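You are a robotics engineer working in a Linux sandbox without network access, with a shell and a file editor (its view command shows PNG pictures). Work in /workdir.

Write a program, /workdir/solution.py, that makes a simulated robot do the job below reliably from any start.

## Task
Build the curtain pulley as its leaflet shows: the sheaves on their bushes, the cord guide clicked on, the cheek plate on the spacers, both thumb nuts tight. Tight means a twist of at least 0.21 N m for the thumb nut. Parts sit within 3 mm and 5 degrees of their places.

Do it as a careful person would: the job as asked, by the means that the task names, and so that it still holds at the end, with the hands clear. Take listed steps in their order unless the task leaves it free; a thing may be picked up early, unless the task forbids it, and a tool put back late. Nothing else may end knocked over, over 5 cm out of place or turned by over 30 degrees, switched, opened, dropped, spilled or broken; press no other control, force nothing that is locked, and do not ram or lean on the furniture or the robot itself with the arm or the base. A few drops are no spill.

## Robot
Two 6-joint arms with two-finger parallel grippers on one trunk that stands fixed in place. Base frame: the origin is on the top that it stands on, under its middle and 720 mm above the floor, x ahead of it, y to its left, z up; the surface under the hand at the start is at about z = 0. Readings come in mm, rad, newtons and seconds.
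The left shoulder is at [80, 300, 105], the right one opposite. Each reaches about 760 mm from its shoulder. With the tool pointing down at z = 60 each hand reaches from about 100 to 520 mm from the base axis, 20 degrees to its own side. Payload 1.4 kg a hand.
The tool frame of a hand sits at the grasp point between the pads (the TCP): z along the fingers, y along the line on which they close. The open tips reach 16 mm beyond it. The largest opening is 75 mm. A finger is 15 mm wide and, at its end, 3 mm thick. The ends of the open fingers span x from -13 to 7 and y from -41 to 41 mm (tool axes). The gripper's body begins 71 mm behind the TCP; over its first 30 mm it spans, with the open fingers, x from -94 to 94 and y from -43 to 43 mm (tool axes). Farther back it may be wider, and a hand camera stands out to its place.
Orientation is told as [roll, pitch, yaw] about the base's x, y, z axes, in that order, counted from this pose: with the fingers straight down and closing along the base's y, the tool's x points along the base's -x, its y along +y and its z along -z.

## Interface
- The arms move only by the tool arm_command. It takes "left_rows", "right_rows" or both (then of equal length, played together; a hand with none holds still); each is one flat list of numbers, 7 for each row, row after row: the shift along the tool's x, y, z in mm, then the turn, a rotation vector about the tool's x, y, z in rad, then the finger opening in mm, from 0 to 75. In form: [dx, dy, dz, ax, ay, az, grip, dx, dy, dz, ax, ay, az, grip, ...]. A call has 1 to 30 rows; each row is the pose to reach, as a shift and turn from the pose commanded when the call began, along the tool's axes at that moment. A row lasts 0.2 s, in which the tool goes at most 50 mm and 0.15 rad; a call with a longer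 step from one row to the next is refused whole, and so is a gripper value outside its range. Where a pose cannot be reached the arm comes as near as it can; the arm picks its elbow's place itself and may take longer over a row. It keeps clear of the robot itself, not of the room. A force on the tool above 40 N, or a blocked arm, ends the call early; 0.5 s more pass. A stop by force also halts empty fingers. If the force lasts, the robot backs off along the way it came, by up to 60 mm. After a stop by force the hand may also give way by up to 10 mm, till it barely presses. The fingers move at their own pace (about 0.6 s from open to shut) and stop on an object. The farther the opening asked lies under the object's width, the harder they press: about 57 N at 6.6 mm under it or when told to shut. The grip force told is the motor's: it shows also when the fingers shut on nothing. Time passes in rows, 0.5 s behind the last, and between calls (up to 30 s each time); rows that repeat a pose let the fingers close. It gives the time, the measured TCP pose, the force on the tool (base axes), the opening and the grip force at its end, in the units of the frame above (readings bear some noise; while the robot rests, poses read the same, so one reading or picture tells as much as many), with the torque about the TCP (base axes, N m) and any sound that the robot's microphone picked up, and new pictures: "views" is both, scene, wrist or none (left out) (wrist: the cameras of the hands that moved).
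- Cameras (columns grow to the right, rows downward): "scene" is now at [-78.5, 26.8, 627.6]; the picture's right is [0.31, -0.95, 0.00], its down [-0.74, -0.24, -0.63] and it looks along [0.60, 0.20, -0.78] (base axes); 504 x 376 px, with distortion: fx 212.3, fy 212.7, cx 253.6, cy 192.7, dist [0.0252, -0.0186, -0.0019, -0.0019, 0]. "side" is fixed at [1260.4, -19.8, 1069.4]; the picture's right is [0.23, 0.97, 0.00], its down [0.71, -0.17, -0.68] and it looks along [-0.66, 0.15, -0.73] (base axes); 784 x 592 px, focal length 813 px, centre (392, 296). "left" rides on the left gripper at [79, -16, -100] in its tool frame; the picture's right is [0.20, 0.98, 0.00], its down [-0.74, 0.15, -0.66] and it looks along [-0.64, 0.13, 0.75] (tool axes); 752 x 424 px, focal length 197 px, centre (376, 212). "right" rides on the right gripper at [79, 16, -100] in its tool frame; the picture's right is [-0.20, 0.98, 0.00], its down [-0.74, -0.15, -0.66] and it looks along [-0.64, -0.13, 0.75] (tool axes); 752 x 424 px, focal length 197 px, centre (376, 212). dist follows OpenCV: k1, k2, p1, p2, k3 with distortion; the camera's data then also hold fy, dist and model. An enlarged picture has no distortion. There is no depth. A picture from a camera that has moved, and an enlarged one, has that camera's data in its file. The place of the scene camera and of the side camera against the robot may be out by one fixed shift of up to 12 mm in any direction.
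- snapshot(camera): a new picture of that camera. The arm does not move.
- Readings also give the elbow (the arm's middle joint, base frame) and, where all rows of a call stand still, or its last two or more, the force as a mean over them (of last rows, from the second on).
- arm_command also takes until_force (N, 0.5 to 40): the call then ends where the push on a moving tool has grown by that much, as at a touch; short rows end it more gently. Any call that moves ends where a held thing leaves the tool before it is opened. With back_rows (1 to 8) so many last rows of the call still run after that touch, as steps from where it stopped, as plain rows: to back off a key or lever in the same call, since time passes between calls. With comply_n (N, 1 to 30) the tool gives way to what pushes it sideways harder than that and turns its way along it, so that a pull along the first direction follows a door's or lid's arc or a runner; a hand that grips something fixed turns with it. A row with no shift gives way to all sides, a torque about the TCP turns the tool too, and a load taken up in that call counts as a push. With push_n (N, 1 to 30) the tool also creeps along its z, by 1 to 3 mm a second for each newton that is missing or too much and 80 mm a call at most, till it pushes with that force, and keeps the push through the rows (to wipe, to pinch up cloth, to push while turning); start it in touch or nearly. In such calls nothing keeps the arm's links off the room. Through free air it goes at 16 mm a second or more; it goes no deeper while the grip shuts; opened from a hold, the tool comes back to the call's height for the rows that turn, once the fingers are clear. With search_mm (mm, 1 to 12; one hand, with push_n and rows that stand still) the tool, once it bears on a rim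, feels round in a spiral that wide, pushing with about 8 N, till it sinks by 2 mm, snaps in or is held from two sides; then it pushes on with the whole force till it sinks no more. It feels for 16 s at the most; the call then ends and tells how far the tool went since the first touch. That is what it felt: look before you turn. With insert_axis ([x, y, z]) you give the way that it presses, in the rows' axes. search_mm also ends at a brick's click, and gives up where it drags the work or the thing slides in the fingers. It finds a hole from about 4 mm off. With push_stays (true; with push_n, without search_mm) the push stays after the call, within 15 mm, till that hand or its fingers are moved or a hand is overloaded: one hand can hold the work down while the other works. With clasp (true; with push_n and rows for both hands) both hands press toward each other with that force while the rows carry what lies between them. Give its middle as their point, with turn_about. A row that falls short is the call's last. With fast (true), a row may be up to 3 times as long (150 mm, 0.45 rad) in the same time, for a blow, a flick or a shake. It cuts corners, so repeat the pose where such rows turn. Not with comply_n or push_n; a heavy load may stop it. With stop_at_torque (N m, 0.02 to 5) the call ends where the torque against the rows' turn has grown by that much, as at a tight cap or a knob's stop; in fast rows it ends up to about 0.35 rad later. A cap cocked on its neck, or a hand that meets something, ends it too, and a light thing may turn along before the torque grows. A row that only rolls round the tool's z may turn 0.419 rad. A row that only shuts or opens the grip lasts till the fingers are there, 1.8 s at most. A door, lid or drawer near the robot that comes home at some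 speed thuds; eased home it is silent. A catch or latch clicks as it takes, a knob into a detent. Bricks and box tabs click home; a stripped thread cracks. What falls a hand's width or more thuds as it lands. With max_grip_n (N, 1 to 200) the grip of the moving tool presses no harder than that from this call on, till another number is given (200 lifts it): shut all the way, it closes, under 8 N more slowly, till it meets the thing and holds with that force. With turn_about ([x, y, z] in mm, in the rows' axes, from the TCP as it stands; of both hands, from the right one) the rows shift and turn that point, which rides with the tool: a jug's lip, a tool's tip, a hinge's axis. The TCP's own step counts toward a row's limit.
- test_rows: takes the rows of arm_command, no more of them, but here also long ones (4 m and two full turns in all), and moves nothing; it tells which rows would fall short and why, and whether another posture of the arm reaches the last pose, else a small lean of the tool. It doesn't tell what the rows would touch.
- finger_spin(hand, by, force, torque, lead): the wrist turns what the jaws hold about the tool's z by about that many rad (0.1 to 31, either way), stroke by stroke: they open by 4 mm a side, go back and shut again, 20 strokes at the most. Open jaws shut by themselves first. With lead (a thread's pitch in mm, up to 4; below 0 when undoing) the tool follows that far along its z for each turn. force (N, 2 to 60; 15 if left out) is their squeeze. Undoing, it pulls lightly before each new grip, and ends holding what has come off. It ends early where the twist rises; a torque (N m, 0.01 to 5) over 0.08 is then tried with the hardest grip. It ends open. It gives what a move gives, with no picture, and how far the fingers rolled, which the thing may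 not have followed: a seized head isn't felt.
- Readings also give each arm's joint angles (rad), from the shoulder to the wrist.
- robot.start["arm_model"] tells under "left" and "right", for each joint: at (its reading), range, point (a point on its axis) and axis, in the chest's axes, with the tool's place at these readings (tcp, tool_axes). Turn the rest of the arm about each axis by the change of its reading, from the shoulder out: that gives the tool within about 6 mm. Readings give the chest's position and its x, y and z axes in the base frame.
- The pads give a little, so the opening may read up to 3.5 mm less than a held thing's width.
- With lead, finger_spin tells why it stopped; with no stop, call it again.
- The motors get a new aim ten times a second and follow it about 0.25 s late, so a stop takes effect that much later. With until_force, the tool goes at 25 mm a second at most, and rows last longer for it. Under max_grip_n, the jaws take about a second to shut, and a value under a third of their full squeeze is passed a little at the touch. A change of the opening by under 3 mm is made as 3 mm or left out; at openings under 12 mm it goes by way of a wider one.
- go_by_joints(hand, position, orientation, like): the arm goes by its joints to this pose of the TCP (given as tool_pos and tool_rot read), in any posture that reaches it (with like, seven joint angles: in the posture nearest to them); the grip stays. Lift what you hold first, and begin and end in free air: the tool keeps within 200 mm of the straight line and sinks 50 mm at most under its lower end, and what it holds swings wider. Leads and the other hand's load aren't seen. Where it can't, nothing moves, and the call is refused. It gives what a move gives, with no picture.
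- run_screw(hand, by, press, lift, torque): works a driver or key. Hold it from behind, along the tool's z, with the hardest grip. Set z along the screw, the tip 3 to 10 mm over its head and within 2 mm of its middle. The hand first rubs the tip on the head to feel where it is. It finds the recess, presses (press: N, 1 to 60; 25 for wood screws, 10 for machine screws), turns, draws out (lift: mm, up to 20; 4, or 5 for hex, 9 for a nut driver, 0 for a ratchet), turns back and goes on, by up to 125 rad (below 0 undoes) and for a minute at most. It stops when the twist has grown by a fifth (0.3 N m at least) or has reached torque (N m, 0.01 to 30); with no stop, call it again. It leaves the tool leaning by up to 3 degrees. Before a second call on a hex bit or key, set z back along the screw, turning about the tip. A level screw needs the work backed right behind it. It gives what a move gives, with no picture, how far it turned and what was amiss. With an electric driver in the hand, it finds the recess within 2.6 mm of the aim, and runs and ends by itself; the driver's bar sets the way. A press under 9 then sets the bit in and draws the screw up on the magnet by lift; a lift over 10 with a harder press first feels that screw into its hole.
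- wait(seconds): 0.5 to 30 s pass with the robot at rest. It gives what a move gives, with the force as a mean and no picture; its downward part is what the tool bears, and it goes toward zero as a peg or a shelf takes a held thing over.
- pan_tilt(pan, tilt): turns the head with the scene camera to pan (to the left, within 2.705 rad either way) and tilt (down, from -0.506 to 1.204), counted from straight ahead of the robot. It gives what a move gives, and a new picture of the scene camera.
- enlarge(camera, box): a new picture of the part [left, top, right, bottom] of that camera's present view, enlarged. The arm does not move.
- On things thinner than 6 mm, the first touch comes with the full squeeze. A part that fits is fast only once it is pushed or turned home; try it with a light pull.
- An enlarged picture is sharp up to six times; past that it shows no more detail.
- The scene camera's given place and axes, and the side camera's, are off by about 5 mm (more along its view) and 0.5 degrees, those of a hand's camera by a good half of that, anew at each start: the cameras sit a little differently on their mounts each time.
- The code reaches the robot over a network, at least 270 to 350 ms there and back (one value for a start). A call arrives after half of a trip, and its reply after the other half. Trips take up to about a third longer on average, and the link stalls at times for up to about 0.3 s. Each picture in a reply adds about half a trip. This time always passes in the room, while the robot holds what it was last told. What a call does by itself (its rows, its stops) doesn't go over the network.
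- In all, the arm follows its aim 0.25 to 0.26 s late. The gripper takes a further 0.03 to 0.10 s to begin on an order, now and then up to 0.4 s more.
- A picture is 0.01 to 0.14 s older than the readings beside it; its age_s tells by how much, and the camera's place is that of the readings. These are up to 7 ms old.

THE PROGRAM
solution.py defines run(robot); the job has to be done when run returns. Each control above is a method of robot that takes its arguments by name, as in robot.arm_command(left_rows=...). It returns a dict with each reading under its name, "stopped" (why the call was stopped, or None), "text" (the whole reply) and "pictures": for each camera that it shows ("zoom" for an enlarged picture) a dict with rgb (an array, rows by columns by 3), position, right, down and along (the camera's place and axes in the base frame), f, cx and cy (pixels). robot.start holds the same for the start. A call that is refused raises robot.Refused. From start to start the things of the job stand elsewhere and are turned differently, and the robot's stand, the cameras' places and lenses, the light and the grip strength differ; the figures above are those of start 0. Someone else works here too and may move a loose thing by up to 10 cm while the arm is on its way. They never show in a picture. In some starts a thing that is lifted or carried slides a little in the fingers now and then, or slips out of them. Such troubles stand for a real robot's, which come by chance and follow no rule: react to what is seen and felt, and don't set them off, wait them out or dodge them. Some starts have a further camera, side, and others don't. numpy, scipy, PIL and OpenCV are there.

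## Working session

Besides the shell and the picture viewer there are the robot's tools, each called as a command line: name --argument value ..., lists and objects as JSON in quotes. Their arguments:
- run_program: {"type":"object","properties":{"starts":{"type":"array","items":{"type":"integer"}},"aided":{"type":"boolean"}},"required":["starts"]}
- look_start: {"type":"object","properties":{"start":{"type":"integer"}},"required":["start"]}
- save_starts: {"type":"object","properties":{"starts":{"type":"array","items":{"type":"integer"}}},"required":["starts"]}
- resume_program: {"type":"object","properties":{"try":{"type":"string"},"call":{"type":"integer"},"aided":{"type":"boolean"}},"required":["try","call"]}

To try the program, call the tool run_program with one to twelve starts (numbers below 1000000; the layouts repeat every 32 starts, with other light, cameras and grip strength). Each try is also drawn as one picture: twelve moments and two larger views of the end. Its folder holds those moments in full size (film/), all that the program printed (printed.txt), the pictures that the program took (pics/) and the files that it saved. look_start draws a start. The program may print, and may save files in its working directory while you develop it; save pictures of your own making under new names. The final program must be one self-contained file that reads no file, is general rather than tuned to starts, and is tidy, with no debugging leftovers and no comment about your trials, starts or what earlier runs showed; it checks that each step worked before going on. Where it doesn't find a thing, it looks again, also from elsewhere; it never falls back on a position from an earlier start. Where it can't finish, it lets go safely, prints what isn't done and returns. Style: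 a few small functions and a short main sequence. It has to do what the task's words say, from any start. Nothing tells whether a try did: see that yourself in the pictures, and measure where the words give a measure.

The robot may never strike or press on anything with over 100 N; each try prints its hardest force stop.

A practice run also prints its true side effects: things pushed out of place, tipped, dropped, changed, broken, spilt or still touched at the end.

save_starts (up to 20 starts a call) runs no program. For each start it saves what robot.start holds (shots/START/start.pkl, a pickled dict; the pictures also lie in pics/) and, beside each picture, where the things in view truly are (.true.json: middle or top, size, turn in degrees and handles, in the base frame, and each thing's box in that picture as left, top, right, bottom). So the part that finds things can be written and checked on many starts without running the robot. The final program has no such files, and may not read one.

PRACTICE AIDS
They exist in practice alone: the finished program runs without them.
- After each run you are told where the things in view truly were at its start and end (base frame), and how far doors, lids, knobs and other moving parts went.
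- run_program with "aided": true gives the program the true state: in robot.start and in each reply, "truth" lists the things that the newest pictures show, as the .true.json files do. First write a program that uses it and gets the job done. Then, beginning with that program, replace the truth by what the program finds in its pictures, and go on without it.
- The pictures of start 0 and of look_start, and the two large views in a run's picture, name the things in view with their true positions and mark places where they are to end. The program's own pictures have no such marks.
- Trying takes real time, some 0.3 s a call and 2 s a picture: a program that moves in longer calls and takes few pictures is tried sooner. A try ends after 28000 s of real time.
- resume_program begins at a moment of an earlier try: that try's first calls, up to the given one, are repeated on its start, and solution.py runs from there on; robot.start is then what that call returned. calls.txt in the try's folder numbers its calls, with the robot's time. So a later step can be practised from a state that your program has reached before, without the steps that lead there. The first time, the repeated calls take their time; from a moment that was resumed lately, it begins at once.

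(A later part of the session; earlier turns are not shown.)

run_program --starts '[32,35,37,41,45,54,58,63,36,38,39,40]'

```text
start 32: the program ran to its end; ended at 727 s after 419 calls; force stops 0; side effects: none; picture: runs/035_start32/film.png
truly, at the start (base frame, mm): bronze bush middle [317.0, -125.0, 12.0], turned -137.0 degrees; red sheave wheel middle [146.0, 244.0, 9.0], turned -88.0 degrees; spacer sleeve middle [230.0, 284.0, 12.0], turned -103.0 degrees; bronze bush middle [274.0, 15.0, 12.0], turned -52.0 degrees; white sheave wheel middle [560.0, 341.0, 9.0], turned 157.0 degrees; spacer sleeve middle [519.0, 101.0, 12.0], turned -141.0 degrees; cheek plate middle [664.0, 252.0, 19.0], turned -137.0 degrees; thumb nut middle [416.0, 346.0, 9.0], turned -106.0 degrees; thumb nut middle [193.0, 42.0, 9.0], turned 94.0 degrees; cord guide middle [149.0, -48.0, 9.0], turned -129.0 degrees; pulley frame middle [374.0, 149.0, 29.0], turned -135.0 degrees; batten rest middle [664.0, 252.0, 8.0], turned -137.0 degrees; curtain pulley leaflet middle [650.0, 9.0, 133.0], turned -139.0 degrees; pinspot leaflet middle [832.0, -309.0, 133.0], turned 45.0 degrees
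truly, at the end (base frame, mm): bronze bush middle [346.0, 120.0, 20.0], turned -106.0 degrees; red sheave wheel middle [146.0, 244.0, 9.0], turned -88.0 degrees; spacer sleeve middle [230.0, 284.0, 12.0], turned -103.0 degrees; bronze bush middle [404.0, 178.0, 20.0], turned -13.0 degrees; white sheave wheel middle [560.0, 341.0, 9.0], turned 157.0 degrees; spacer sleeve middle [519.0, 101.0, 12.0], turned -141.0 degrees; cheek plate middle [664.0, 252.0, 19.0], turned -137.0 degrees; thumb nut middle [416.0, 346.0, 9.0], turned -106.0 degrees; thumb nut middle [193.0, 42.0, 9.0], turned 94.0 degrees; cord guide middle [149.0, -48.0, 9.0], turned -129.0 degrees
Trouble: the red sheave is not in the hand.
Trouble: the red sheave is not in the hand.
Trouble: the red sheave is not in the hand.
Trouble: the red sheave is not in the hand.
Trouble: the red sheave is not in the hand.
Trouble: the red sheave is not in the hand.
Trouble: the red sheave is not in the hand.
Stopped: the red sheave could not be fitted. Not done: red sheave, white sheave, spacer, spacer, cord guide, cheek plate, thumb nut, thumb nut.

start 35: the program ran to its end; ended at 1626 s after 793 calls; force stops 0; side effects: none; picture: runs/035_start35/film.png
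truly, at the start (base frame, mm): bronze bush middle [616.0, 40.0, 12.0], turned -144.0 degrees; red sheave wheel middle [304.0, -21.0, 9.0], turned -173.0 degrees; spacer sleeve middle [351.0, 62.0, 12.0], turned 28.0 degrees; bronze bush middle [281.0, 81.0, 12.0], turned -118.0 degrees; white sheave wheel middle [410.0, 95.0, 9.0], turned 88.0 degrees; spacer sleeve middle [749.0, -262.0, 12.0], turned 76.0 degrees; cheek plate middle [721.0, -57.0, 19.0], turned -175.0 degrees; thumb nut middle [488.0, -198.0, 9.0], turned 17.0 degrees; thumb nut middle [233.0, -76.0, 9.0], turned 89.0 degrees; cord guide middle [182.0, -142.0, 9.0], turned 171.0 degrees; curtain pulley leaflet middle [455.0, -349.0, 133.0], turned -176.0 degrees; pulley frame middle [470.0, -59.0, 29.0], turned -180.0 degrees; batten rest middle [721.0, -57.0, 8.0], turned -175.0 degrees
truly, at the end (base frame, mm): bronze bush middle [429.0, -60.0, 20.0], turned 172.0 degrees; red sheave wheel middle [512.0, -59.0, 20.0], turned 170.0 degrees; spacer sleeve middle [562.0, -60.0, 20.0], turned 0.0 degrees; bronze bush middle [511.0, -60.0, 20.0], turned -138.0 degrees; white sheave wheel middle [430.0, -61.0, 21.0], turned 73.0 degrees; spacer sleeve middle [764.0, -255.0, 9.0], turned 132.0 degrees; cheek plate middle [721.0, -57.0, 19.0], turned -175.0 degrees; thumb nut middle [488.0, -198.0, 9.0], turned 17.0 degrees; thumb nut middle [233.0, -76.0, 9.0], turned 89.0 degrees; cord guide middle [182.0, -142.0, 9.0], turned 171.0 degrees
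Trouble: the spacer is not in the hand.
Trouble: no spacer is to be found.
Trouble: no hand can bring the spacer to its seat.
Trouble: no hand can bring the spacer to its seat.
Trouble: no spacer is to be found.
Trouble: no hand can bring the spacer to its seat.
Trouble: no spacer is to be found.
Stopped: the spacer could not be fitted. Not done: spacer, cord guide, cheek plate, thumb nut, thumb nut.

start 37: the program ran to its end; ended at 1941 s after 1143 calls; force stops 0; side effects: none; picture: runs/035_start37/film.png
truly, at the start (base frame, mm): bronze bush middle [232.0, -125.0, 12.0], turned 180.0 degrees; red sheave wheel middle [237.0, -268.0, 9.0], turned 8.0 degrees; spacer sleeve middle [409.0, 175.0, 12.0], turned 154.0 degrees; bronze bush middle [524.0, -19.0, 12.0], turned -91.0 degrees; white sheave wheel middle [195.0, 213.0, 9.0], turned -8.0 degrees; spacer sleeve middle [332.0, 127.0, 12.0], turned 156.0 degrees; cheek plate middle [520.0, 215.0, 19.0], turned -94.0 degrees; thumb nut middle [483.0, 72.0, 9.0], turned 93.0 degrees; thumb nut middle [475.0, -250.0, 9.0], turned 6.0 degrees; cord guide middle [501.0, -124.0, 9.0], turned -53.0 degrees; batten rest middle [520.0, 215.0, 8.0], turned -94.0 degrees; pulley frame middle [359.0, -30.0, 29.0], turned -90.0 degrees; curtain pulley leaflet middle [669.0, 11.0, 133.0], turned -89.0 degrees
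truly, at the end (base frame, mm): bronze bush middle [360.0, 10.0, 20.0], turned -178.0 degrees; red sheave wheel middle [360.0, 10.0, 20.0], turned 67.0 degrees; spacer sleeve middle [360.0, 62.0, 20.0], turned 77.0 degrees; bronze bush middle [360.0, -71.0, 20.0], turned -96.0 degrees; white sheave wheel middle [361.0, -70.0, 20.0], turned -38.0 degrees; spacer sleeve middle [360.0, -122.0, 20.0], turned 118.0 degrees; cheek plate middle [359.0, -30.0, 35.0], turned -90.0 degrees; thumb nut middle [360.0, -122.0, 47.0], turned 46.0 degrees; thumb nut middle [360.0, 62.0, 47.0], turned 30.0 degrees; cord guide middle [307.0, -30.0, 19.0], turned -90.0 degrees
Trouble: the red sheave did not go on.
Trouble: the cheek plate is not seen on its pins.
The pulley is built.

start 41: the program ran to its end; ended at 884 s after 503 calls; force stops 0; side effects: none; picture: runs/035_start41/film.png
truly, at the start (base frame, mm): bronze bush middle [293.0, -10.0, 12.0], turned -24.0 degrees; red sheave wheel middle [95.0, 62.0, 9.0], turned 63.0 degrees; spacer sleeve middle [438.0, 406.0, 12.0], turned -173.0 degrees; bronze bush middle [203.0, 278.0, 12.0], turned 45.0 degrees; white sheave wheel middle [306.0, 368.0, 9.0], turned -144.0 degrees; spacer sleeve middle [744.0, 159.0, 12.0], turned -18.0 degrees; cheek plate middle [612.0, 303.0, 19.0], turned -113.0 degrees; thumb nut middle [470.0, 81.0, 9.0], turned -149.0 degrees; thumb nut middle [111.0, 180.0, 9.0], turned 122.0 degrees; cord guide middle [246.0, 195.0, 9.0], turned -147.0 degrees; pulley frame middle [374.0, 149.0, 29.0], turned -135.0 degrees; batten rest middle [612.0, 303.0, 8.0], turned -113.0 degrees; curtain pulley leaflet middle [597.0, -42.0, 133.0], turned -134.0 degrees; pinspot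 leaflet middle [832.0, -309.0, 133.0], turned 45.0 degrees
truly, at the end (base frame, mm): bronze bush middle [403.0, 177.0, 20.0], turned 7.0 degrees; red sheave wheel middle [403.0, 177.0, 21.0], turned 122.0 degrees; spacer sleeve middle [440.0, 214.0, 20.0], turned -164.0 degrees; bronze bush middle [346.0, 120.0, 20.0], turned 91.0 degrees; white sheave wheel middle [346.0, 119.0, 20.0], turned -177.0 degrees; spacer sleeve middle [744.0, 159.0, 12.0], turned -18.0 degrees; cheek plate middle [612.0, 303.0, 19.0], turned -113.0 degrees; thumb nut middle [470.0, 81.0, 9.0], turned -149.0 degrees; thumb nut middle [111.0, 180.0, 9.0], turned 122.0 degrees; cord guide middle [246.0, 195.0, 9.0], turned -147.0 degrees
Trouble: no hand can bring the spacer to its seat.
Trouble: no hand can bring the spacer to its seat.
Trouble: no hand can bring the spacer to its seat.
Trouble: no hand can bring the spacer to its seat.
Trouble: no hand can bring the spacer to its seat.
Trouble: no hand can bring the spacer to its seat.
Trouble: no hand can bring the spacer to its seat.
Stopped: the spacer could not be fitted. Not done: spacer, cord guide, cheek plate, thumb nut, thumb nut.

start 45: the program ran to its end; ended at 1678 s after 961 calls; force stops 0; side effects: none; picture: runs/035_start45/film.png
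truly, at the start (base frame, mm): bronze bush middle [220.0, -1.0, 12.0], turned -74.0 degrees; red sheave wheel middle [40.0, 134.0, 9.0], turned -144.0 degrees; spacer sleeve middle [408.0, 110.0, 12.0], turned -150.0 degrees; bronze bush middle [98.0, -23.0, 12.0], turned -177.0 degrees; white sheave wheel middle [490.0, 475.0, 9.0], turned 83.0 degrees; spacer sleeve middle [368.0, 308.0, 12.0], turned 154.0 degrees; cheek plate middle [523.0, 333.0, 19.0], turned -123.0 degrees; thumb nut middle [284.0, 497.0, 9.0], turned 140.0 degrees; thumb nut middle [174.0, -99.0, 9.0], turned 38.0 degrees; cord guide middle [149.0, 239.0, 9.0], turned -99.0 degrees; batten rest middle [523.0, 333.0, 8.0], turned -123.0 degrees; pulley frame middle [303.0, 149.0, 29.0], turned -135.0 degrees; curtain pulley leaflet middle [456.0, -74.0, 133.0], turned -134.0 degrees; pinspot leaflet middle [761.0, -309.0, 133.0], turned 45.0 degrees
truly, at the end (base frame, mm): bronze bush middle [333.0, 178.0, 20.0], turned -42.0 degrees; red sheave wheel middle [332.0, 178.0, 21.0], turned -98.0 degrees; spacer sleeve middle [369.0, 214.0, 20.0], turned -105.0 degrees; bronze bush middle [275.0, 120.0, 20.0], turned -135.0 degrees; white sheave wheel middle [275.0, 119.0, 20.0], turned 35.0 degrees; spacer sleeve middle [239.0, 83.0, 20.0], turned 54.0 degrees; cheek plate middle [304.0, 149.0, 35.0], turned -135.0 degrees; thumb nut middle [369.0, 214.0, 47.0], turned 61.0 degrees; thumb nut middle [239.0, 83.0, 47.0], turned 36.0 degrees; cord guide middle [266.0, 186.0, 19.0], turned 45.0 degrees
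Trouble: the cord guide is not where it was.
Trouble: the left arm was stopped: stopped in row 18 (left hand): the held thing left the tool; the commanded pose is now the measured one.
The pulley is built.

start 54: the program ran to its end; ended at 1384 s after 818 calls; force stops 0; side effects: none; picture: runs/035_start54/film.png
truly, at the start (base frame, mm): bronze bush middle [357.0, 300.0, 12.0], turned 166.0 degrees; red sheave wheel middle [339.0, -169.0, 9.0], turned -13.0 degrees; spacer sleeve middle [466.0, 316.0, 12.0], turned -140.0 degrees; bronze bush middle [215.0, -128.0, 12.0], turned -108.0 degrees; white sheave wheel middle [201.0, 173.0, 9.0], turned 168.0 degrees; spacer sleeve middle [724.0, 272.0, 12.0], turned -79.0 degrees; cheek plate middle [614.0, 345.0, 19.0], turned -121.0 degrees; thumb nut middle [388.0, 441.0, 9.0], turned -56.0 degrees; thumb nut middle [103.0, -108.0, 9.0], turned -155.0 degrees; cord guide middle [140.0, 38.0, 9.0], turned -67.0 degrees; pulley frame middle [374.0, 149.0, 29.0], turned -135.0 degrees; batten rest middle [614.0, 345.0, 8.0], turned -121.0 degrees; curtain pulley leaflet middle [579.0, 4.0, 133.0], turned -136.0 degrees; pinspot leaflet middle [832.0, -309.0, 133.0], turned 45.0 degrees
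truly, at the end (base frame, mm): bronze bush middle [404.0, 178.0, 20.0], turned 137.0 degrees; red sheave wheel middle [405.0, 178.0, 21.0], turned 46.0 degrees; spacer sleeve middle [440.0, 214.0, 20.0], turned -78.0 degrees; bronze bush middle [345.0, 120.0, 20.0], turned -77.0 degrees; white sheave wheel middle [345.0, 120.0, 20.0], turned -162.0 degrees; spacer sleeve middle [310.0, 84.0, 20.0], turned -71.0 degrees; cheek plate middle [374.0, 148.0, 35.0], turned -135.0 degrees; thumb nut middle [440.0, 214.0, 47.0], turned -110.0 degrees; thumb nut middle [309.0, 84.0, 47.0], turned -119.0 degrees; cord guide middle [337.0, 186.0, 19.0], turned 45.0 degrees
Trouble: the left arm was stopped: stopped in row 28 (left hand): the held thing left the tool; the commanded pose is now the measured one.
The pulley is built.

start 58: the program ran to its end; ended at 1516 s after 869 calls; force stops 0; side effects: none; picture: runs/035_start58/film.png
truly, at the start (base frame, mm): bronze bush middle [225.0, 15.0, 12.0], turned -45.0 degrees; red sheave wheel middle [101.0, -49.0, 9.0], turned 140.0 degrees; spacer sleeve middle [367.0, 468.0, 12.0], turned 93.0 degrees; bronze bush middle [238.0, -115.0, 12.0], turned 16.0 degrees; white sheave wheel middle [283.0, 427.0, 9.0], turned -121.0 degrees; spacer sleeve middle [453.0, 157.0, 12.0], turned -9.0 degrees; cheek plate middle [570.0, 270.0, 19.0], turned -124.0 degrees; thumb nut middle [566.0, 405.0, 9.0], turned -47.0 degrees; thumb nut middle [156.0, -170.0, 9.0], turned -71.0 degrees; cord guide middle [109.0, 163.0, 9.0], turned -147.0 degrees; curtain pulley leaflet middle [495.0, -80.0, 133.0], turned -139.0 degrees; pinspot leaflet middle [761.0, -309.0, 133.0], turned 45.0 degrees; pulley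 frame middle [303.0, 149.0, 29.0], turned -135.0 degrees
truly, at the end (base frame, mm): bronze bush middle [332.0, 178.0, 20.0], turned -19.0 degrees; red sheave wheel middle [332.0, 178.0, 21.0], turned -118.0 degrees; spacer sleeve middle [368.0, 214.0, 20.0], turned 79.0 degrees; bronze bush middle [275.0, 120.0, 20.0], turned 48.0 degrees; white sheave wheel middle [274.0, 120.0, 21.0], turned -166.0 degrees; spacer sleeve middle [238.0, 84.0, 20.0], turned -57.0 degrees; cheek plate middle [303.0, 149.0, 35.0], turned 45.0 degrees; thumb nut middle [239.0, 84.0, 47.0], turned -139.0 degrees; thumb nut middle [369.0, 214.0, 47.0], turned -17.0 degrees; cord guide middle [266.0, 186.0, 19.0], turned 45.0 degrees
The pulley is built.

start 63: the program ran to its end; ended at 1607 s after 919 calls; force stops 0; side effects: none; picture: runs/035_start63/film.png
truly, at the start (base frame, mm): bronze bush middle [135.0, -42.0, 12.0], turned 19.0 degrees; red sheave wheel middle [78.0, 49.0, 9.0], turned 139.0 degrees; spacer sleeve middle [446.0, 250.0, 12.0], turned -29.0 degrees; bronze bush middle [42.0, -117.0, 12.0], turned -3.0 degrees; white sheave wheel middle [232.0, 217.0, 9.0], turned -142.0 degrees; spacer sleeve middle [305.0, 310.0, 12.0], turned -161.0 degrees; cheek plate middle [585.0, 226.0, 19.0], turned -145.0 degrees; thumb nut middle [679.0, 149.0, 9.0], turned -154.0 degrees; thumb nut middle [262.0, -98.0, 9.0], turned 100.0 degrees; cord guide middle [173.0, -156.0, 9.0], turned -137.0 degrees; batten rest middle [585.0, 226.0, 8.0], turned -145.0 degrees; pulley frame middle [303.0, 78.0, 29.0], turned -135.0 degrees; curtain pulley leaflet middle [522.0, -68.0, 133.0], turned -137.0 degrees; pinspot leaflet middle [761.0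, -379.0, 133.0], turned 45.0 degrees
truly, at the end (base frame, mm): bronze bush middle [333.0, 107.0, 20.0], turned 50.0 degrees; red sheave wheel middle [332.0, 106.0, 20.0], turned -129.0 degrees; spacer sleeve middle [239.0, 12.0, 20.0], turned -120.0 degrees; white sheave wheel middle [275.0, 49.0, 20.0], turned -122.0 degrees; spacer sleeve middle [369.0, 143.0, 20.0], turned -135.0 degrees; cheek plate middle [304.0, 79.0, 35.0], turned -135.0 degrees; thumb nut middle [239.0, 13.0, 47.0], turned 174.0 degrees; thumb nut middle [369.0, 143.0, 47.0], turned 119.0 degrees; cord guide middle [266.0, 115.0, 19.0], turned 45.0 degrees
Trouble: the cord guide is not where it was.
Trouble: the frame is not where it was.
The pulley is built.

start 36: the program ran to its end; ended at 1360 s after 781 calls; force stops 0; side effects: none; picture: runs/035_start36/film.png
truly, at the start (base frame, mm): bronze bush middle [395.0, -325.0, 12.0], turned -75.0 degrees; red sheave wheel middle [185.0, -210.0, 9.0], turned -150.0 degrees; spacer sleeve middle [247.0, 287.0, 12.0], turned -53.0 degrees; bronze bush middle [377.0, -210.0, 12.0], turned 35.0 degrees; white sheave wheel middle [125.0, -62.0, 9.0], turned -38.0 degrees; spacer sleeve middle [412.0, 235.0, 12.0], turned 157.0 degrees; cheek plate middle [500.0, 259.0, 19.0], turned -95.0 degrees; thumb nut middle [287.0, 343.0, 9.0], turned 172.0 degrees; thumb nut middle [492.0, -257.0, 9.0], turned -146.0 degrees; cord guide middle [499.0, -130.0, 9.0], turned 103.0 degrees; batten rest middle [500.0, 259.0, 8.0], turned -95.0 degrees; pulley frame middle [359.0, -30.0, 29.0], turned -90.0 degrees; curtain pulley leaflet middle [647.0, -132.0, 133.0], turned -91.0 degrees
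truly, at the end (base frame, mm): bronze bush middle [359.0, -71.0, 20.0], turned -28.0 degrees; red sheave wheel middle [359.0, 11.0, 20.0], turned -107.0 degrees; spacer sleeve middle [360.0, -122.0, 20.0], turned -150.0 degrees; bronze bush middle [359.0, 11.0, 20.0], turned 63.0 degrees; white sheave wheel middle [359.0, -71.0, 20.0], turned -78.0 degrees; spacer sleeve middle [360.0, 62.0, 20.0], turned 79.0 degrees; cheek plate middle [359.0, -31.0, 35.0], turned -91.0 degrees; thumb nut middle [360.0, 62.0, 47.0], turned 100.0 degrees; thumb nut middle [359.0, -122.0, 47.0], turned -145.0 degrees; cord guide middle [307.0, -30.0, 19.0], turned -90.0 degrees
The pulley is built.

start 38: the program ran to its end; ended at 1486 s after 884 calls; force stops 0; side effects: none; picture: runs/035_start38/film.png
truly, at the start (base frame, mm): bronze bush middle [26.0, 156.0, 12.0], turned -121.0 degrees; red sheave wheel middle [270.0, -8.0, 9.0], turned 151.0 degrees; spacer sleeve middle [284.0, 302.0, 12.0], turned 61.0 degrees; bronze bush middle [403.0, 84.0, 12.0], turned -127.0 degrees; white sheave wheel middle [461.0, 432.0, 9.0], turned 103.0 degrees; spacer sleeve middle [450.0, 148.0, 12.0], turned -161.0 degrees; cheek plate middle [581.0, 340.0, 19.0], turned -121.0 degrees; thumb nut middle [268.0, 422.0, 9.0], turned -77.0 degrees; thumb nut middle [170.0, -27.0, 9.0], turned 117.0 degrees; cord guide middle [120.0, 143.0, 9.0], turned 2.0 degrees; pulley frame middle [339.0, 185.0, 29.0], turned -135.0 degrees; batten rest middle [581.0, 340.0, 8.0], turned -121.0 degrees; curtain pulley leaflet middle [540.0, 8.0, 133.0], turned -141.0 degrees; pinspot leaflet middle [796.0, -273.0, 133.0], turned 45.0 degrees
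truly, at the end (base frame, mm): bronze bush middle [368.0, 213.0, 20.0], turned -77.0 degrees; red sheave wheel middle [367.0, 213.0, 20.0], turned -121.0 degrees; spacer sleeve middle [404.0, 249.0, 20.0], turned 107.0 degrees; bronze bush middle [310.0, 155.0, 20.0], turned 167.0 degrees; white sheave wheel middle [309.0, 155.0, 20.0], turned 104.0 degrees; spacer sleeve middle [274.0, 118.0, 20.0], turned -113.0 degrees; cheek plate middle [339.0, 184.0, 35.0], turned -135.0 degrees; thumb nut middle [404.0, 249.0, 47.0], turned -162.0 degrees; thumb nut middle [274.0, 119.0, 47.0], turned 130.0 degrees; cord guide middle [302.0, 221.0, 19.0], turned 45.0 degrees
Trouble: the left arm was stopped: stopped in row 17 (left hand): the held thing left the tool; the commanded pose is now the measured one.
Trouble: the left arm was stopped: stopped in row 1 (left hand): the held thing left the tool; the commanded pose is now the measured one.
Trouble: the left arm was stopped: stopped in row 1 (left hand): the held thing left the tool; the commanded pose is now the measured one.
The pulley is built.

start 39: the program ran to its end; ended at 1500 s after 874 calls; force stops 0; side effects: none; picture: runs/035_start39/film.png
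truly, at the start (base frame, mm): bronze bush middle [240.0, 45.0, 12.0], turned -153.0 degrees; red sheave wheel middle [323.0, -307.0, 9.0], turned -112.0 degrees; spacer sleeve middle [169.0, 106.0, 12.0], turned -179.0 degrees; bronze bush middle [381.0, -217.0, 12.0], turned 6.0 degrees; white sheave wheel middle [344.0, 150.0, 9.0], turned -179.0 degrees; spacer sleeve middle [303.0, 375.0, 12.0], turned 157.0 degrees; cheek plate middle [460.0, 217.0, 19.0], turned -90.0 degrees; thumb nut middle [335.0, 301.0, 9.0], turned -163.0 degrees; thumb nut middle [441.0, -343.0, 9.0], turned -12.0 degrees; cord guide middle [156.0, -25.0, 9.0], turned 26.0 degrees; batten rest middle [460.0, 217.0, 8.0], turned -90.0 degrees; pulley frame middle [359.0, -30.0, 29.0], turned -90.0 degrees; curtain pulley leaflet middle [632.0, -57.0, 133.0], turned -99.0 degrees
truly, at the end (base frame, mm): bronze bush middle [360.0, -71.0, 20.0], turned 177.0 degrees; red sheave wheel middle [360.0, 10.0, 20.0], turned -68.0 degrees; spacer sleeve middle [361.0, 62.0, 20.0], turned 180.0 degrees; white sheave wheel middle [361.0, -72.0, 20.0], turned 162.0 degrees; spacer sleeve middle [360.0, -122.0, 20.0], turned 62.0 degrees; cheek plate middle [360.0, -31.0, 35.0], turned -90.0 degrees; thumb nut middle [360.0, 62.0, 47.0], turned 131.0 degrees; thumb nut middle [360.0, -122.0, 47.0], turned 9.0 degrees; cord guide middle [307.0, -30.0, 19.0], turned 90.0 degrees
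The pulley is built.

start 40: the program ran to its end; ended at 1675 s after 990 calls; force stops 0; side effects: none; picture: runs/035_start40/film.png
truly, at the start (base frame, mm): bronze bush middle [308.0, -341.0, 12.0], turned 18.0 degrees; red sheave wheel middle [157.0, -142.0, 9.0], turned 144.0 degrees; spacer sleeve middle [474.0, 44.0, 12.0], turned -55.0 degrees; bronze bush middle [495.0, -17.0, 12.0], turned -50.0 degrees; white sheave wheel middle [252.0, 283.0, 9.0], turned 29.0 degrees; spacer sleeve middle [119.0, 195.0, 12.0], turned -24.0 degrees; cheek plate middle [447.0, 274.0, 19.0], turned -83.0 degrees; thumb nut middle [457.0, 121.0, 9.0], turned -97.0 degrees; thumb nut middle [383.0, -268.0, 9.0], turned -103.0 degrees; cord guide middle [410.0, -370.0, 9.0], turned -28.0 degrees; batten rest middle [447.0, 274.0, 8.0], turned -83.0 degrees; pulley frame middle [359.0, -30.0, 29.0], turned -90.0 degrees; curtain pulley leaflet middle [663.0, -29.0, 133.0], turned -93.0 degrees
truly, at the end (base frame, mm): bronze bush middle [360.0, 11.0, 20.0], turned 81.0 degrees; red sheave wheel middle [360.0, 11.0, 21.0], turned 178.0 degrees; spacer sleeve middle [360.0, -122.0, 20.0], turned -95.0 degrees; bronze bush middle [360.0, -71.0, 20.0], turned -63.0 degrees; white sheave wheel middle [361.0, -72.0, 20.0], turned -31.0 degrees; spacer sleeve middle [360.0, 62.0, 20.0], turned -84.0 degrees; cheek plate middle [360.0, -31.0, 35.0], turned -90.0 degrees; thumb nut middle [360.0, 62.0, 47.0], turned -122.0 degrees; thumb nut middle [360.0, -122.0, 47.0], turned -90.0 degrees; cord guide middle [307.0, -30.0, 19.0], turned 90.0 degrees
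Trouble: the spacer is not where it was.
The pulley is built.
```

```bash
cd /workdir && dev/ts.sh runs/035_start* | cut -c1-1500
```

```text
035_start32: <survey> l1 l1 60 41 34 24 W -0 S-0.6 |101bus l1t10 64 42 35 35 24 W -1 S-0.6 |141red r2t20 {right hand out of reach, appro} {right hand out of reach, appro} {right hand out of reach, appro} {right hand out of reach, appro} {right hand out of reach, appro} {right hand out of reach, appro} {right hand out of reach, appro} {right hand out of reach, appro} {right hand out of reach, appro} {right hand out of reach, appro} !!Trouble: the red sheave is not in the hand. <survey> r2t20 {right hand out of reach, appro} {right hand out of reach, appro} {right hand out of reach, appro} {right hand out of reach, appro} {right hand out of reach, appro} {right hand out of reach, appro} {right hand out of reach, appro} {right hand out of reach, appro} {right hand out of reach, appro} {right hand out of reach, appro} !!Trouble: the red sheave is not in the hand. <survey> r2t20 {right hand out of reach, appro} {right hand out of reach, appro} {right hand out of reach, appro} {right hand out of reach, appro} {right hand out of reach, appro} {right hand out of reach, appro} {right hand out of reach, appro} {right hand out of reach, appro} {right hand out of reach, appro} {right hand out of reach, appro} !!Trouble: the red sheave is not in the hand. <survey> r2t20 {right hand out of reach, appro} {right hand out of reach, appro} {right hand out of reach, appro} {right hand out of reach, appro} {right hand out of reach, appro} {right hand out of reach, appro} {right hand out of reach
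035_start35: <survey> r3t20 r3t20 56 38 40 34 22 W 21 -0 S-0.8 |108bus l10t42 60 41 36 34 20 W -1 S-0.9 |151red r5t20 58 33 24 25 20 20 20 24 23 20 16 W 16 13 12 7 2 0 S0.5 |225whi l5t20 57 32 24 20 20 20 26 25 15 W 15 13 11 8 5 2 2 1 S0.9 |295spa r5t28 67 64 52 34 W 32 22 12 4 -0 S0.1 |353spa r30t48 !!Trouble: the spacer is not in the hand. {right hand out of reach, appro} <survey> MISS['spacer'] <come_over> ?spa182:0.41 SNONE MISS['spacer'] MISS['spacer'] MISS['spacer'] MISS['spacer'] MISS['spacer'] MISS['spacer'] MISS['spacer'] MISS['spacer'] MISS['spacer'] MISS['spacer'] !!Trouble: no spacer is to be found. <survey> MISS['spacer'] <come_over> ?spa195:0.31 SNONE MISS['spacer'] MISS['spacer'] MISS['spacer'] !!Trouble: no hand can bring the spacer to its seat. <survey> MISS['spacer'] <come_over> ?spa202:0.33 SNONE !!Trouble: no hand can bring the spacer to its seat. <survey> MISS['spacer'] <come_over> ?spa206:0.38 SNONE MISS['spacer'] MISS['spacer'] MISS['spacer'] MISS['spacer'] MISS['spacer'] MISS['spacer'] MISS['spacer'] MISS['spacer'] MISS['spacer'] MISS['spacer'] !!Trouble: no spacer is to be found. <survey> MISS['spacer'] <come_over> ?spa219:0.36 SNONE MISS['spacer'] MISS['spacer'] !!Trouble: no hand can bring the spacer to its seat. <survey> MISS['spacer'] <come_over> ?spa225:0.37 SNONE MISS['spacer'] MISS['spacer'] MISS['spacer'] MISS['spacer'] MISS['spacer'] MISS['spacer'] MISS['spacer'] MISS['spacer'] MISS['spacer'] MISS['spacer'] !!Trouble: no spacer is to be found
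035_start36: <survey> r1t10 59 42 35 25 W -0 S-0.4 |97bus r1 57 42 35 31 22 W -1 S-0.6 |133red r4t10 58 31 24 21 21 17 W 17 16 12 9 6 3 2 0 S0.2 |192whi r4 53 31 23 17 W 17 17 17 17 16 11 5 0 S0.2 |243spa l2 67 60 52 39 W 32 0 S0.7 |277spa l3t20 65 60 50 49 36 W 31 20 6 1 -1 S-0.7 |333gui r3 <set_down> r1 59 24 16 4 W 1 0 0 {heard: snap} -1 S-0.4 |397pla l2t10 40 35 30 14 W 0 S-0.1 |436nut l4t10 38 30 24 23 14 W 8 S8.6 S8.9 S7.7 S7.4 S6.0 S5.7 S5.3 S4.4 S3.5 S3.0 S2.5 S1.6 S1.3 S0.4(T0.62) |611nut r4t10 38 30 23 10 W 8 S9.2 S8.6 S8.1 S7.1 S6.2 S6.6 S5.2 S4.5 S3.8 S3.2 S2.7 S2.0 S1.4 S0.9(T0.63) !!The pulley is built. END781
035_start37: <survey> r1t10 56 40 34 26 W 1 -0 S-1.0 |113bus r3t20 62 42 34 24 W -0 S-1.0 |153red r4t10 56 31 25 23 21 21 21 24 24 21 21 21 21 27 24 24 21 21 21 !!Trouble: the red sheave did not go on. <survey> MISS['red sheave'] <put_aside> <set_down> r4t10 56 31 24 24 15 W 15 13 10 7 5 3 2 1 ?fra148:0.48 1 ?fra152:0.55 1 S0.8 |335whi r5t20 56 31 24 23 21 21 15 W 15 12 9 8 6 2 1 S0.8 |401spa l2 67 61 52 41 W 1 S0.5 |432spa l3t20 63 59 55 36 W 37 26 15 4 0 S-0.5 |485gui r1 <set_down> r1 60 24 17 6 W 0 -0 -0 ?fra240:0.57 -0 ?fra244:0.58 -0 ?fra248:0.37 -0 ?fra252:0.35 -0 ?fra256:0.32 -0 ?fra260:0.32 -0 ?fra264:0.32 1 ?fra268:0.52 1 <put_aside> <set_down> r1 <set_down> r0 ?fra276:0.40 59 ?fra280:0.41 25 ?fra284:0.42 15 ?fra288:0.41 6 W ?fra292:0.47 2 ?fra296:0.46 1 1 2 {heard: snap} -0 ?fra307:0.54 S-0.0 |652pla l3t10 42 38 26 33 26 10 W 3 -0 SNONE !!Trouble: the cheek plate is not seen on its pins. <survey> MISS['cheek plate'] ?fra332:0.46 ?fra333:0.63 ?fra335:0.46 ?fra336:0.46 ?fra337:0.49 ?fra341:0.58 ?fra351:0.67 ?fra361:0.35 <come_over> S0.5 |777nut r4t10 37 27 23 11 W 9 S7.2 S8.2 S7.8 S6.7 S6.6 S5.4 S4.9 S4.9 S3.7 S3.6 S2.8 S1.7 S1.1 S1.1(T0.51) |950nut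 l5t20 40 32 24 18 8 W 8 S9.1 S8.2 S7.7 S6.7 S6.1 S5.4 S5.2 S4.2 S4.4 S3.0 S2.2 S1.9 S1.7 S0.7(T0.48) !!The pulley is built. END1143
035_start38: <survey> l1 58 42 36 23 W -0 S-0.4 |96bus l1 STOP(and): the held thing left the tool; the comma) {heard: thud} !!Trouble: the left arm was stopped: stopped in row 17 (left hand): the held thing left the tool; the commanded  <survey> l1 55 41 35 26 W 0 S-0.5 |166red l4t10 STOP(nd): the held thing left the tool; the comman) !!Trouble: the left arm was stopped: stopped in row 1 (left hand): the held thing left the tool; the commanded p <survey> l4 55 31 24 16 W 16 14 11 7 3 0 S0.3 |249whi l4t10 ?red103:0.18 l4 56 30 23 20 20 16 W 16 14 11 8 6 2 1 -0 S0.1 |313spa l1 68 59 53 43 W 0 S0.5 |345spa l2t10 64 60 52 55 43 W 30 0 S0.5 |390gui l1 <set_down> STOP(nd): the held thing left the tool; the comman) !!Trouble: the left arm was stopped: stopped in row 1 (left hand): the held thing left the tool; the commanded p <survey> l1 <set_down> l1 58 24 16 8 W 1 1 1 1 {heard: snap} -0 S-0.2 |493pla l5t28 42 36 29 29 20 W 4 0 S-0.1 |532nut l4 35 29 22 22 13 W 8 S8.7 S8.4 S7.8 S7.3 S6.7 S6.1 S5.6 S4.5 S4.0 S3.6 S3.0 S2.1 S1.8 S1.1(T0.44) |708nut l3 36 29 22 20 14 W 8 S9.1 S8.3 S7.8 S7.2 S6.5 S6.2 S5.5 S4.7 S4.3 S3.7 S2.9 S2.1 S1.4 S0.9(T0.52) !!The pulley is built. END884
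035_start39: <survey> r1t10 r1t10 57 43 36 36 28 W 3 -0 S-0.5 |114bus r1 59 41 35 34 24 W 1 S-0.6 |155red r4t10 53 32 25 16 W 17 14 12 8 4 2 0 S0.5 |208whi l5t20 56 31 22 28 17 W 17 14 11 9 7 4 1 1 S0.9 |271spa r2t10 73 57 53 54 40 W 38 30 10 0 S0.3 |325spa l3t20 61 50 56 39 W 37 30 22 12 2 1 S-0.6 |380gui r1 <set_down> r0 58 22 17 7 W 1 1 1 0 {heard: snap} -1 S-0.4 |453pla l2t10 44 36 30 26 27 20 W 1 1 1 1 1 1 ?fra236:0.61 1 S0.4 |514nut l4t10 37 28 23 9 W 8 S8.4 S8.0 S7.1 S6.6 S5.8 S5.4 S4.9 S4.3 S3.8 S3.2 S2.5 S1.7 S1.2 S0.5(T0.41) |686nut r3 45 29 23 22 13 W 8 S8.9 S8.9 S7.8 S7.1 S6.4 S5.8 S5.3 S4.6 S4.0 S3.5 S2.9 S2.1 S1.8 S1.0(T0.57) !!The pulley is built. END874
035_start40: <survey> {left hand out of reach, approa} r1t10 59 42 36 22 W -0 S-0.3 |97bus l3t20 ?bus64:0.52 63 44 35 26 W 2 -1 S-0.8 |138red l4t10 60 31 24 20 20 20 26 22 16 W 16 15 12 9 7 5 3 2 2 1 S0.7 |217whi l5t20 55 30 24 20 16 W 16 14 12 9 5 2 1 0 S0.6 |272spa l2t10 68 60 53 54 50 50 41 W 0 S0.4 |319spa r3t20 ?spa168:0.13 MISS['spacer'] !!Trouble: the spacer is not where it was. <survey> MISS['spacer'] <come_over> ?spa172:0.28 SNONE l5t28 68 60 54 44 W 5 1 S-0.1 |406gui r1 <set_down> r1 56 24 16 16 8 W -0 -1 -1 ?fra209:0.54 -1 ?fra213:0.51 -1 ?fra217:0.50 -1 ?fra221:0.50 -1 ?fra225:0.34 -1 ?fra229:0.31 -1 ?fra233:0.29 -1 ?fra237:0.36 1 <put_aside> <set_down> r1 <set_down> r1 ?fra245:0.48 60 24 16 18 6 W 1 1 0 -0 -0 {heard: snap} -1 S-0.4 |572pla l3t10 42 35 29 18 W 1 0 S-0.2 |613nut l4t10 35 29 22 21 21 21 21 24 23 11 W 9 S9.1 S8.8 S7.7 S7.0 S6.1 S5.7 S4.9 S4.1 S3.5 S2.8 S2.3 S1.9 S1.7 S1.0(T0.49) |814nut r3 39 30 23 22 13 W 8 S8.7 S8.9 S7.8 S7.1 S6.3 S5.7 S5.3 S4.7 S3.5 S3.6 S2.7 S2.0 S1.4 S1.0(T0.41) !!The pulley is built. END990
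035_start41: <survey> MISS['spacer'] MISS['spacer'] MISS['spacer'] MISS['spacer'] MISS['spacer'] MISS['spacer'] MISS['spacer'] MISS['spacer'] MISS['spacer'] l1t10 57 41 35 25 W -0 S-0.4 |168bus l1 {left hand out of reach, approa} {left hand out of reach, approa} {left hand out of reach, approa} {left hand out of reach, approa} 52 41 36 31 24 W -0 S-0.6 |205red l4t10 ?red101:0.23 l4t10 56 30 23 16 W 16 14 12 8 3 1 S0.8 |258whi l4t10 55 30 24 16 W 16 13 11 7 3 0 S0.5 |306spa l2t10 68 59 54 42 W 32 0 S0.7 |344spa !!Trouble: no hand can bring the spacer to its seat. <survey> MISS['spacer'] !!Trouble: no hand can bring the spacer to its seat. <survey> MISS['spacer'] !!Trouble: no hand can bring the spacer to its seat. <survey> MISS['spacer'] !!Trouble: no hand can bring the spacer to its seat. <survey> MISS['spacer'] !!Trouble: no hand can bring the spacer to its seat. <survey> MISS['spacer'] !!Trouble: no hand can bring the spacer to its seat. <survey> MISS['spacer'] !!Trouble: no hand can bring the spacer to its seat. !!Stopped: the spacer could not be fitted. Not done: spacer, cord guide, cheek plate, thumb nut, thumb nut. END503
035_start45: <survey> l1 58 42 35 27 W 0 S-0.4 |97bus l1 63 41 36 26 W -0 S-0.3 |130red l4 55 31 24 20 20 16 W 16 13 10 8 6 4 2 1 S1.0 |189whi l4t10 56 31 24 17 W 17 14 11 9 6 4 2 1 -0 S0.2 |245spa l1 67 60 54 54 42 W 31 -0 S0.6 |288spa l1 65 60 53 42 W -0 S0.6 |322gui r3t20 <set_down> l1 ?cor169:0.56 r2 <set_down> {right hand out of reach, appro} {right hand out of reach, appro} {right hand out of reach, appro} {right hand out of reach, appro} {right hand out of reach, appro} {right hand out of reach, appro} {right hand out of reach, appro} {right hand out of reach, appro} {right hand out of reach, appro} l1 ?cor173:0.20 MISS['cord guide'] !!Trouble: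 the cord guide is not where it was. <survey> l2 <set_down> STOP(and): the held thing left the tool; the comma) !!Trouble: the left arm was stopped: stopped in row 18 (left hand): the held thing left the tool; the commanded  <survey> l1 <set_down> l1 57 24 17 17 8 W -0 -0 0 0 0 0 0 0 ?fra208:0.40 0 ?fra212:0.39 0 ?fra216:0.39 0 <put_aside> <set_down> l1 <set_down> l1 ?fra224:0.49 60 25 17 9 W 1 1 1 1 1 {heard: snap} 0 S-0.2 |596pla l2t10 45 36 29 18 W -0 S-0.4 |630nut l3 36 30 23 13 W 8 S9.7 S8.3 S7.9 S7.5 S6.6 S5.8 S5.1 S4.7 S4.3 S3.7 S3.1 S1.9 S1.6 S1.3(T0.42) |792nut l3 36 31 23 12 W 9 S8.8 S8.1 S8.1 S7.5 S6.8 S6.3 S5.7 S5.2 S4.4 S3.6 S3.4 S2.9 S2.2 S0.9(T0.65) !!The pulley is built. {right hand out of reach, appro} END961
035_start54: <survey> l1 57 43 35 27 W 2 -0 S-0.5 |106bus l1t10 64 41 35 23 W -0 S-0.5 |139red l6t20 57 30 24 15 W 15 11 8 7 3 1 S0.9 |190whi l4 56 31 24 15 W 15 13 12 9 6 4 2 0 S0.5 |241spa l2 67 61 54 43 W 34 -1 S0.6 |279spa l13t48 67 60 54 53 50 50 50 50 55 52 53 43 W 31 0 S0.3 |344gui l1 <set_down> STOP(and): the held thing left the tool; the comma) !!Trouble: the left arm was stopped: stopped in row 28 (left hand): the held thing left the tool; the commanded  <survey> l1 <set_down> l1 57 23 17 6 W 2 1 1 1 {heard: snap} -0 S-1.6 |440pla l7t20 44 36 29 29 25 19 W 0 S-0.1 |479nut l4t10 36 30 22 12 W 8 S8.8 S8.4 S7.4 S7.3 S6.8 S6.1 S5.4 S4.8 S4.2 S3.3 S2.9 S1.9 S1.5 S0.9(T0.52) |648nut l3 38 29 23 12 W 8 S9.1 S8.4 S7.5 S6.9 S6.4 S6.2 S4.9 S4.5 S4.2 S3.4 S2.9 S2.0 S1.5 S0.7(T0.44) !!The pulley is built. END818
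035_start58: <survey> l1 57 41 35 24 W 0 S-0.5 |102bus l1t10 65 42 35 35 26 W -1 S-0.5 |141red l4 59 30 24 17 W 16 13 10 8 6 3 1 S0.8 |192whi l4 54 30 24 17 W 17 14 12 10 7 4 2 2 1 S0.6 |245spa l1 64 61 52 42 W 30 0 S0.5 |281spa l2 67 60 53 53 45 W 1 0 S0.3 |325gui l1 <set_down> l1 56 25 17 8 W -0 -0 -0 -0 -0 -0 -0 -0 ?fra195:0.47 -0 ?fra199:0.45 -0 ?fra203:0.43 -0 <put_aside> <set_down> l1 <set_down> l1 58 24 16 6 W 2 1 1 {heard: snap} -0 S-0.7 |473pla l4t10 36 28 19 W -0 S-0.5 |507nut l4t10 39 29 24 24 14 W 9 S8.8 S8.7 S7.5 S7.2 S6.4 S5.7 S5.2 S4.3 S3.9 S3.1 S2.8 S2.0 S1.6 S1.1(T0.48) |681nut l5t20 31 23 21 22 21 21 24 23 21 21 21 21 11 W 8 S8.8 S8.7 S7.5 S7.0 S6.2 S5.7 S5.1 S4.6 S3.7 S3.5 S2.5 S2.5 S1.6 S1.2(T0.57) !!The pulley is built. END869
035_start63: <survey> l1 58 42 35 24 W -0 S-0.2 |95bus l1 61 43 34 26 W 1 -0 S-0.2 |132red l9t20 55 32 24 21 21 16 W 16 14 12 11 10 8 4 3 2 1 1 S0.6 |202whi l4 56 32 23 23 17 W 17 16 13 11 5 1 S0.6 |252spa l1 65 61 52 41 W 30 0 S1.1 |288spa l1 69 60 54 41 W 1 S0.9 |324gui r1 <set_down> {right hand out of reach, appro} {right hand out of reach, appro} {right hand out of reach, appro} {right hand out of reach, appro} {right hand out of reach, appro} {right hand out of reach, appro} {right hand out of reach, appro} {right hand out of reach, appro} l1 ?cor170:0.21 MISS['cord guide'] !!Trouble: the cord guide is not where it was. <survey> l1 <set_down> l1 53 24 17 8 W 2 1 0 0 -0 -0 {heard: snap} -0 S0.0 |444pla l5t28 41 36 30 17 W 0 S0.3 |478nut l4t10 33 30 23 21 21 21 21 26 23 22 14 W 9 S9.1 S7.2 S7.9 S7.2 S6.0 S5.8 S5.0 S4.5 S4.1 S3.6 S2.8 S1.7 S1.3 S0.5(T0.43) |676nut l15t48 ?thu267:0.65 ?thu268:0.57 39 30 24 21 21 21 21 25 ?fra286:0.52 ?fra287:0.46 !!Trouble: the frame is not where it was. <survey> <put_aside> <set_down> l3 30 24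 22 13 W 8 S9.4 S9.2 S7.9 S7.5 S6.5 S6.4 S5.7 S5.1 S4.2 S3.5 S3.1 S2.6 S1.8 S1.1(T0.48) !!The pulley is built. END919
```

```bash
cd /workdir && grep -v found runs/035_start32/trace.txt | awk '/CHECKPOINT.*red/{f=1} f' | head -60 | cut -c1-200
```

```text
 228.6 CHECKPOINT 141 red sheave
 228.6 plan r 2 t20
 228.6 pick  
 254.0    TEXT right hand out of reach, approached as far as the arm can: row 25 (row 25: the arm would meet the robot's body; short by 13.0 mm and 0.035 rad)
 254.0    fit red sheave [80] 0.94 [ 0.02  0.   -0.01  0.02 -0.03 -0.  ]
 255.9    TEXT right hand out of reach, approached as far as the arm can: row 1 (row 1: the arm would meet the robot's body; short by 27.0 mm and 0.017 rad)
 256.9    TEXT right hand out of reach, approached as far as the arm can: row 1 (row 1: the arm would meet the robot's body; short by 27.0 mm and 0.017 rad)
 257.9    TEXT right hand out of reach, approached as far as the arm can: row 1 (row 1: the arm would meet the robot's body; short by 26.0 mm and 0.017 rad)
 259.1    TEXT right hand out of reach, approached as far as the arm can: row 1 (row 1: the arm would meet the robot's body; short by 27.0 mm and 0.017 rad)
 259.1    move [155.6 229.   41.1] off [-3.  -2.4 26.2] [ 1.4 -0.5  0.1] F [-1.   0.1  0.7] gap 75.0
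 260.1    TEXT right hand out of reach, approached as far as the arm can: row 1 (row 1: the arm would meet the robot's body; short by 41.0 mm and 0.017 rad)
 260.1    move [155.6 233.9  27.1] off [-2.9 -7.3 40.2] [ 1.2 -0.5  0.1] F [-0.2  1.   1. ] gap 75.0
 261.1    TEXT right hand out of reach, approached as far as the arm can: row 1 (row 1: the arm would meet the robot's body; short by 25.0 mm and 0.017 rad)
 262.1    TEXT right hand out of reach, approached as far as the arm can: row 1 (row 1: the arm would meet the robot's body; short by 25.0 mm and 0.017 rad)
 263.1    TEXT right hand out of reach, approached as far as the arm can: row 1 (row 1: the arm would meet the robot's body; short by 24.0 mm and 0.017 rad)
 264.1    TEXT right hand out of reach, approached as far as the arm can: row 1 (row 1: the arm would meet the robot's body; short by 24.0 mm and 0.017 rad)
 264.1    move [155.5 236.7  19.1] off [ -2.9 -10.2  48.1] [ 1.2 -0.5  0.1] F [0.  0.9 0.6] gap 75.0
 265.8    grip 0.0 40.9
 265.8 !! Trouble: the red sheave is not in the hand.
 268.6    move [151.9 213.  101.3] off [-0.3  0.2 -3.7] [-0.5  0.1 -0. ] F [-1.6 -5.7 -2.3] gap 10.1
 280.0 survey 
 295.4   survey ->  cpu 17
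 295.4 explore  
 295.4 plan r 2 t20
 295.4 pick  
 330.8    TEXT right hand out of reach, approached as far as the arm can: row 27 (row 27: the arm would meet the robot's body; short by 15.0 mm and 0.035 rad)
 330.8    fit red sheave [82] 0.95 [ 0.02  0.01 -0.01  0.03 -0.02 -0.  ]
 332.7    TEXT right hand out of reach, approached as far as the arm can: row 1 (row 1: the arm would meet the robot's body; short by 28.0 mm and 0.035 rad)
 333.7    TEXT right hand out of reach, approached as far as the arm can: row 1 (row 1: the arm would meet the robot's body; short by 29.0 mm and 0.035 rad)
 334.7    TEXT right hand out of reach, approached as far as the arm can: row 1 (row 1: the arm would meet the robot's body; short by 29.0 mm and 0.035 rad)
 335.7    TEXT right hand out of reach, approached as far as the arm can: row 1 (row 1: the arm would meet the robot's body; short by 28.0 mm and 0.035 rad)
 335.7    move [153.8 229.1  40. ] off [ 1.2 -3.2 28.4] [ 1.5 -0.7  0. ] F [ 0.7 -1.2 -0.4] gap 75.0
 336.7    TEXT right hand out of reach, approached as far as the arm can: row 1 (row 1: the arm would meet the robot's body; short by 43.0 mm and 0.035 rad)
 336.7    move [153.7 234.   26. ] off [ 1.4 -8.1 42.4] [ 1.5 -0.7  0. ] F [ 0.6 -1.4 -1.3] gap 75.0
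 337.8    TEXT right hand out of reach, approached as far as the arm can: row 1 (row 1: the arm would meet the robot's body; short by 26.0 mm and 0.017 rad)
 338.9    TEXT right hand out of reach, approached as far as the arm can: row 1 (row 1: the arm would meet the robot's body; short by 25.0 mm and 0.017 rad)
 339.9    TEXT right hand out of reach, approached as far as the arm can: row 1 (row 1: the arm would meet the robot's body; short by 25.0 mm and 0.017 rad)
 340.9    TEXT right hand out of reach, approached as far as the arm can: row 1 (row 1: the arm would meet the robot's body; short by 26.0 mm and 0.017 rad)
 340.9    move [153.6 236.8  18. ] off [  1.4 -10.8  50.4] [ 1.5 -0.7  0. ] F [-0.1 -1.9 -0.6] gap 75.0
 342.9    grip 0.0 43.8
 342.9 !! Trouble: the red sheave is not in the hand.
 345.6    move [155.5 213.4 100.9] off [-1.2 -0.6 -2.8] [ 0.  -0.  -0.1] F [-0.2 -4.2 -0.1] gap 10.1
 356.9 survey 
 372.2   survey ->  cpu 15
 372.2 explore  
 372.2 plan r 2 t20
 372.2 pick  
 405.7    TEXT right hand out of reach, approached as far as the arm can: row 27 (row 27: the arm would meet the robot's body; short by 5.0 mm and 0.017 rad)
 405.7    fit red sheave [84] 0.93 [ 0.01  0.01  0.    0.03 -0.03 -0.  ]
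 407.7    TEXT right hand out of reach, approached as far as the arm can: row 1 (row 1: the arm would meet the robot's body; short by 13.0 mm and 0.017 rad)
 408.7    TEXT right hand out of reach, approached as far as the arm can: row 1 (row 1: the arm would meet the robot's body; short by 14.0 mm and 0.017 rad)
 409.7    TEXT right hand out of reach, approached as far as the arm can: row 1 (row 1: the arm would meet the robot's body; short by 13.0 mm and 0.017 rad)
 410.7    TEXT right hand out of reach, approached as far as the arm can: row 1 (row 1: the arm would meet the robot's body; short by 14.0 mm and 0.017 rad)
 410.7    move [155.3 228.6  39.9] off [ 4.4 -5.5 12. ] [-0.1 -0.9 -0.4] F [-0.6 -0.6  0.3] gap 75.0
 411.7    TEXT right hand out of reach, approached as far as the arm can: row 1 (row 1: the arm would meet the robot's body; short by 29.0 mm and 0.017 rad)
 411.7    move [155.2 233.5  25.9] off [  4.5 -10.4  26. ] [-0.1 -0.9 -0.4] F [ 0.1 -0.7  0.2] gap 75.0
 412.8    TEXT right hand out of reach, approached as far as the arm can: row 1 (row 1: the arm would meet the robot's body; short by 36.0 mm and 0.017 rad)
 413.8    TEXT right hand out of reach, approached as far as the arm can: row 1 (row 1: the arm would meet the robot's body; short by 36.0 mm and 0.017 rad)
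 414.8    TEXT right hand out of reach, approached as far as the arm can: row 1 (row 1: the arm would meet the robot's body; short by 37.0 mm and 0.017 rad)
 415.9    TEXT right hand out of reach, approached as far as the arm can: row 1 (row 1: the arm would meet the robot's body; short by 37.0 mm and 0.017 rad)
```

```bash
cd /workdir && for d in runs/035_start* runs/033_start*; do grep -A3 'out of reach' $d/trace.txt | grep -E 'reach|move' | awk -v d=${d##*/} '/reach/{r=$0; sub(/.*\(row [0-9]+: /,"",r); h=$3; n++; next} /move/{ if(r!=""){ if(c++<3) print d,h,r,"|",$3,$4,$5,$6,$7,$8,$9,$10; r=""}}'; grep 'out of reach' $d/trace.txt | sed 's/.*(row [0-9]*: //; s/; short.*//' | sort | uniq -c | awk -v d=${d##*/} '{print "   ",d,$0}'; done | cut -c1-190
```

```text
035_start32 right the arm would meet the robot's body; short by 27.0 mm and 0.017 rad) | [155.6 229. 41.1] off [-3. -2.4 26.2] [
035_start32 right the arm would meet the robot's body; short by 41.0 mm and 0.017 rad) | [155.6 233.9 27.1] off [-2.9 -7.3 40.2] [
035_start32 right the arm would meet the robot's body; short by 24.0 mm and 0.017 rad) | [155.5 236.7 19.1] off [ -2.9 -10.2 48.1]
    035_start32       1 joint 4 at its end (1 is at the shoulder)
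    035_start32      69 the arm would meet the robot's body
    035_start35       1 the arm is stretched
    035_start40       1 joint 4 at its end (1 is at the shoulder)
035_start41 left the arm would meet the robot's body; short by 6.0 mm and 0.0 rad) | [218.9 277.4 23. ] off [ 0.6 -0.3
    035_start41       4 the arm would meet the robot's body
035_start45 right the arm would meet the other arm; short by 12.0 mm and 0.017 rad) | [214.3 306.1 28.9] off [ -7.1 -29.9 36.8]
035_start45 right the arm would meet the other arm; short by 12.0 mm and 0.0 rad) | [217.8 312.2 20.9] off [-10.6 -35.8 44.9] [
035_start45 right joint 4 at its end (1 is at the shoulder); short by 10.0 mm and 0.0 rad) | [231.7 70.7 126.8] off [ 0.5 -0.3 -7.5]
    035_start45       1 joint 4 at its end (1 is at the shoulder)
    035_start45       9 the arm would meet the other arm
035_start63 right the arm would meet the robot's body; short by 13.0 mm and 0.0 rad) | [214.3 206.1 29.1] off [-10.4 -15.4 18.7] [-0.5
035_start63 right the arm would meet the robot's body; short by 12.0 mm and 0.0 rad) | [217.8 212.2 21.1] off [-13.8 -21.4 26.7] [-0.5
    035_start63       8 the arm would meet the robot's body
```

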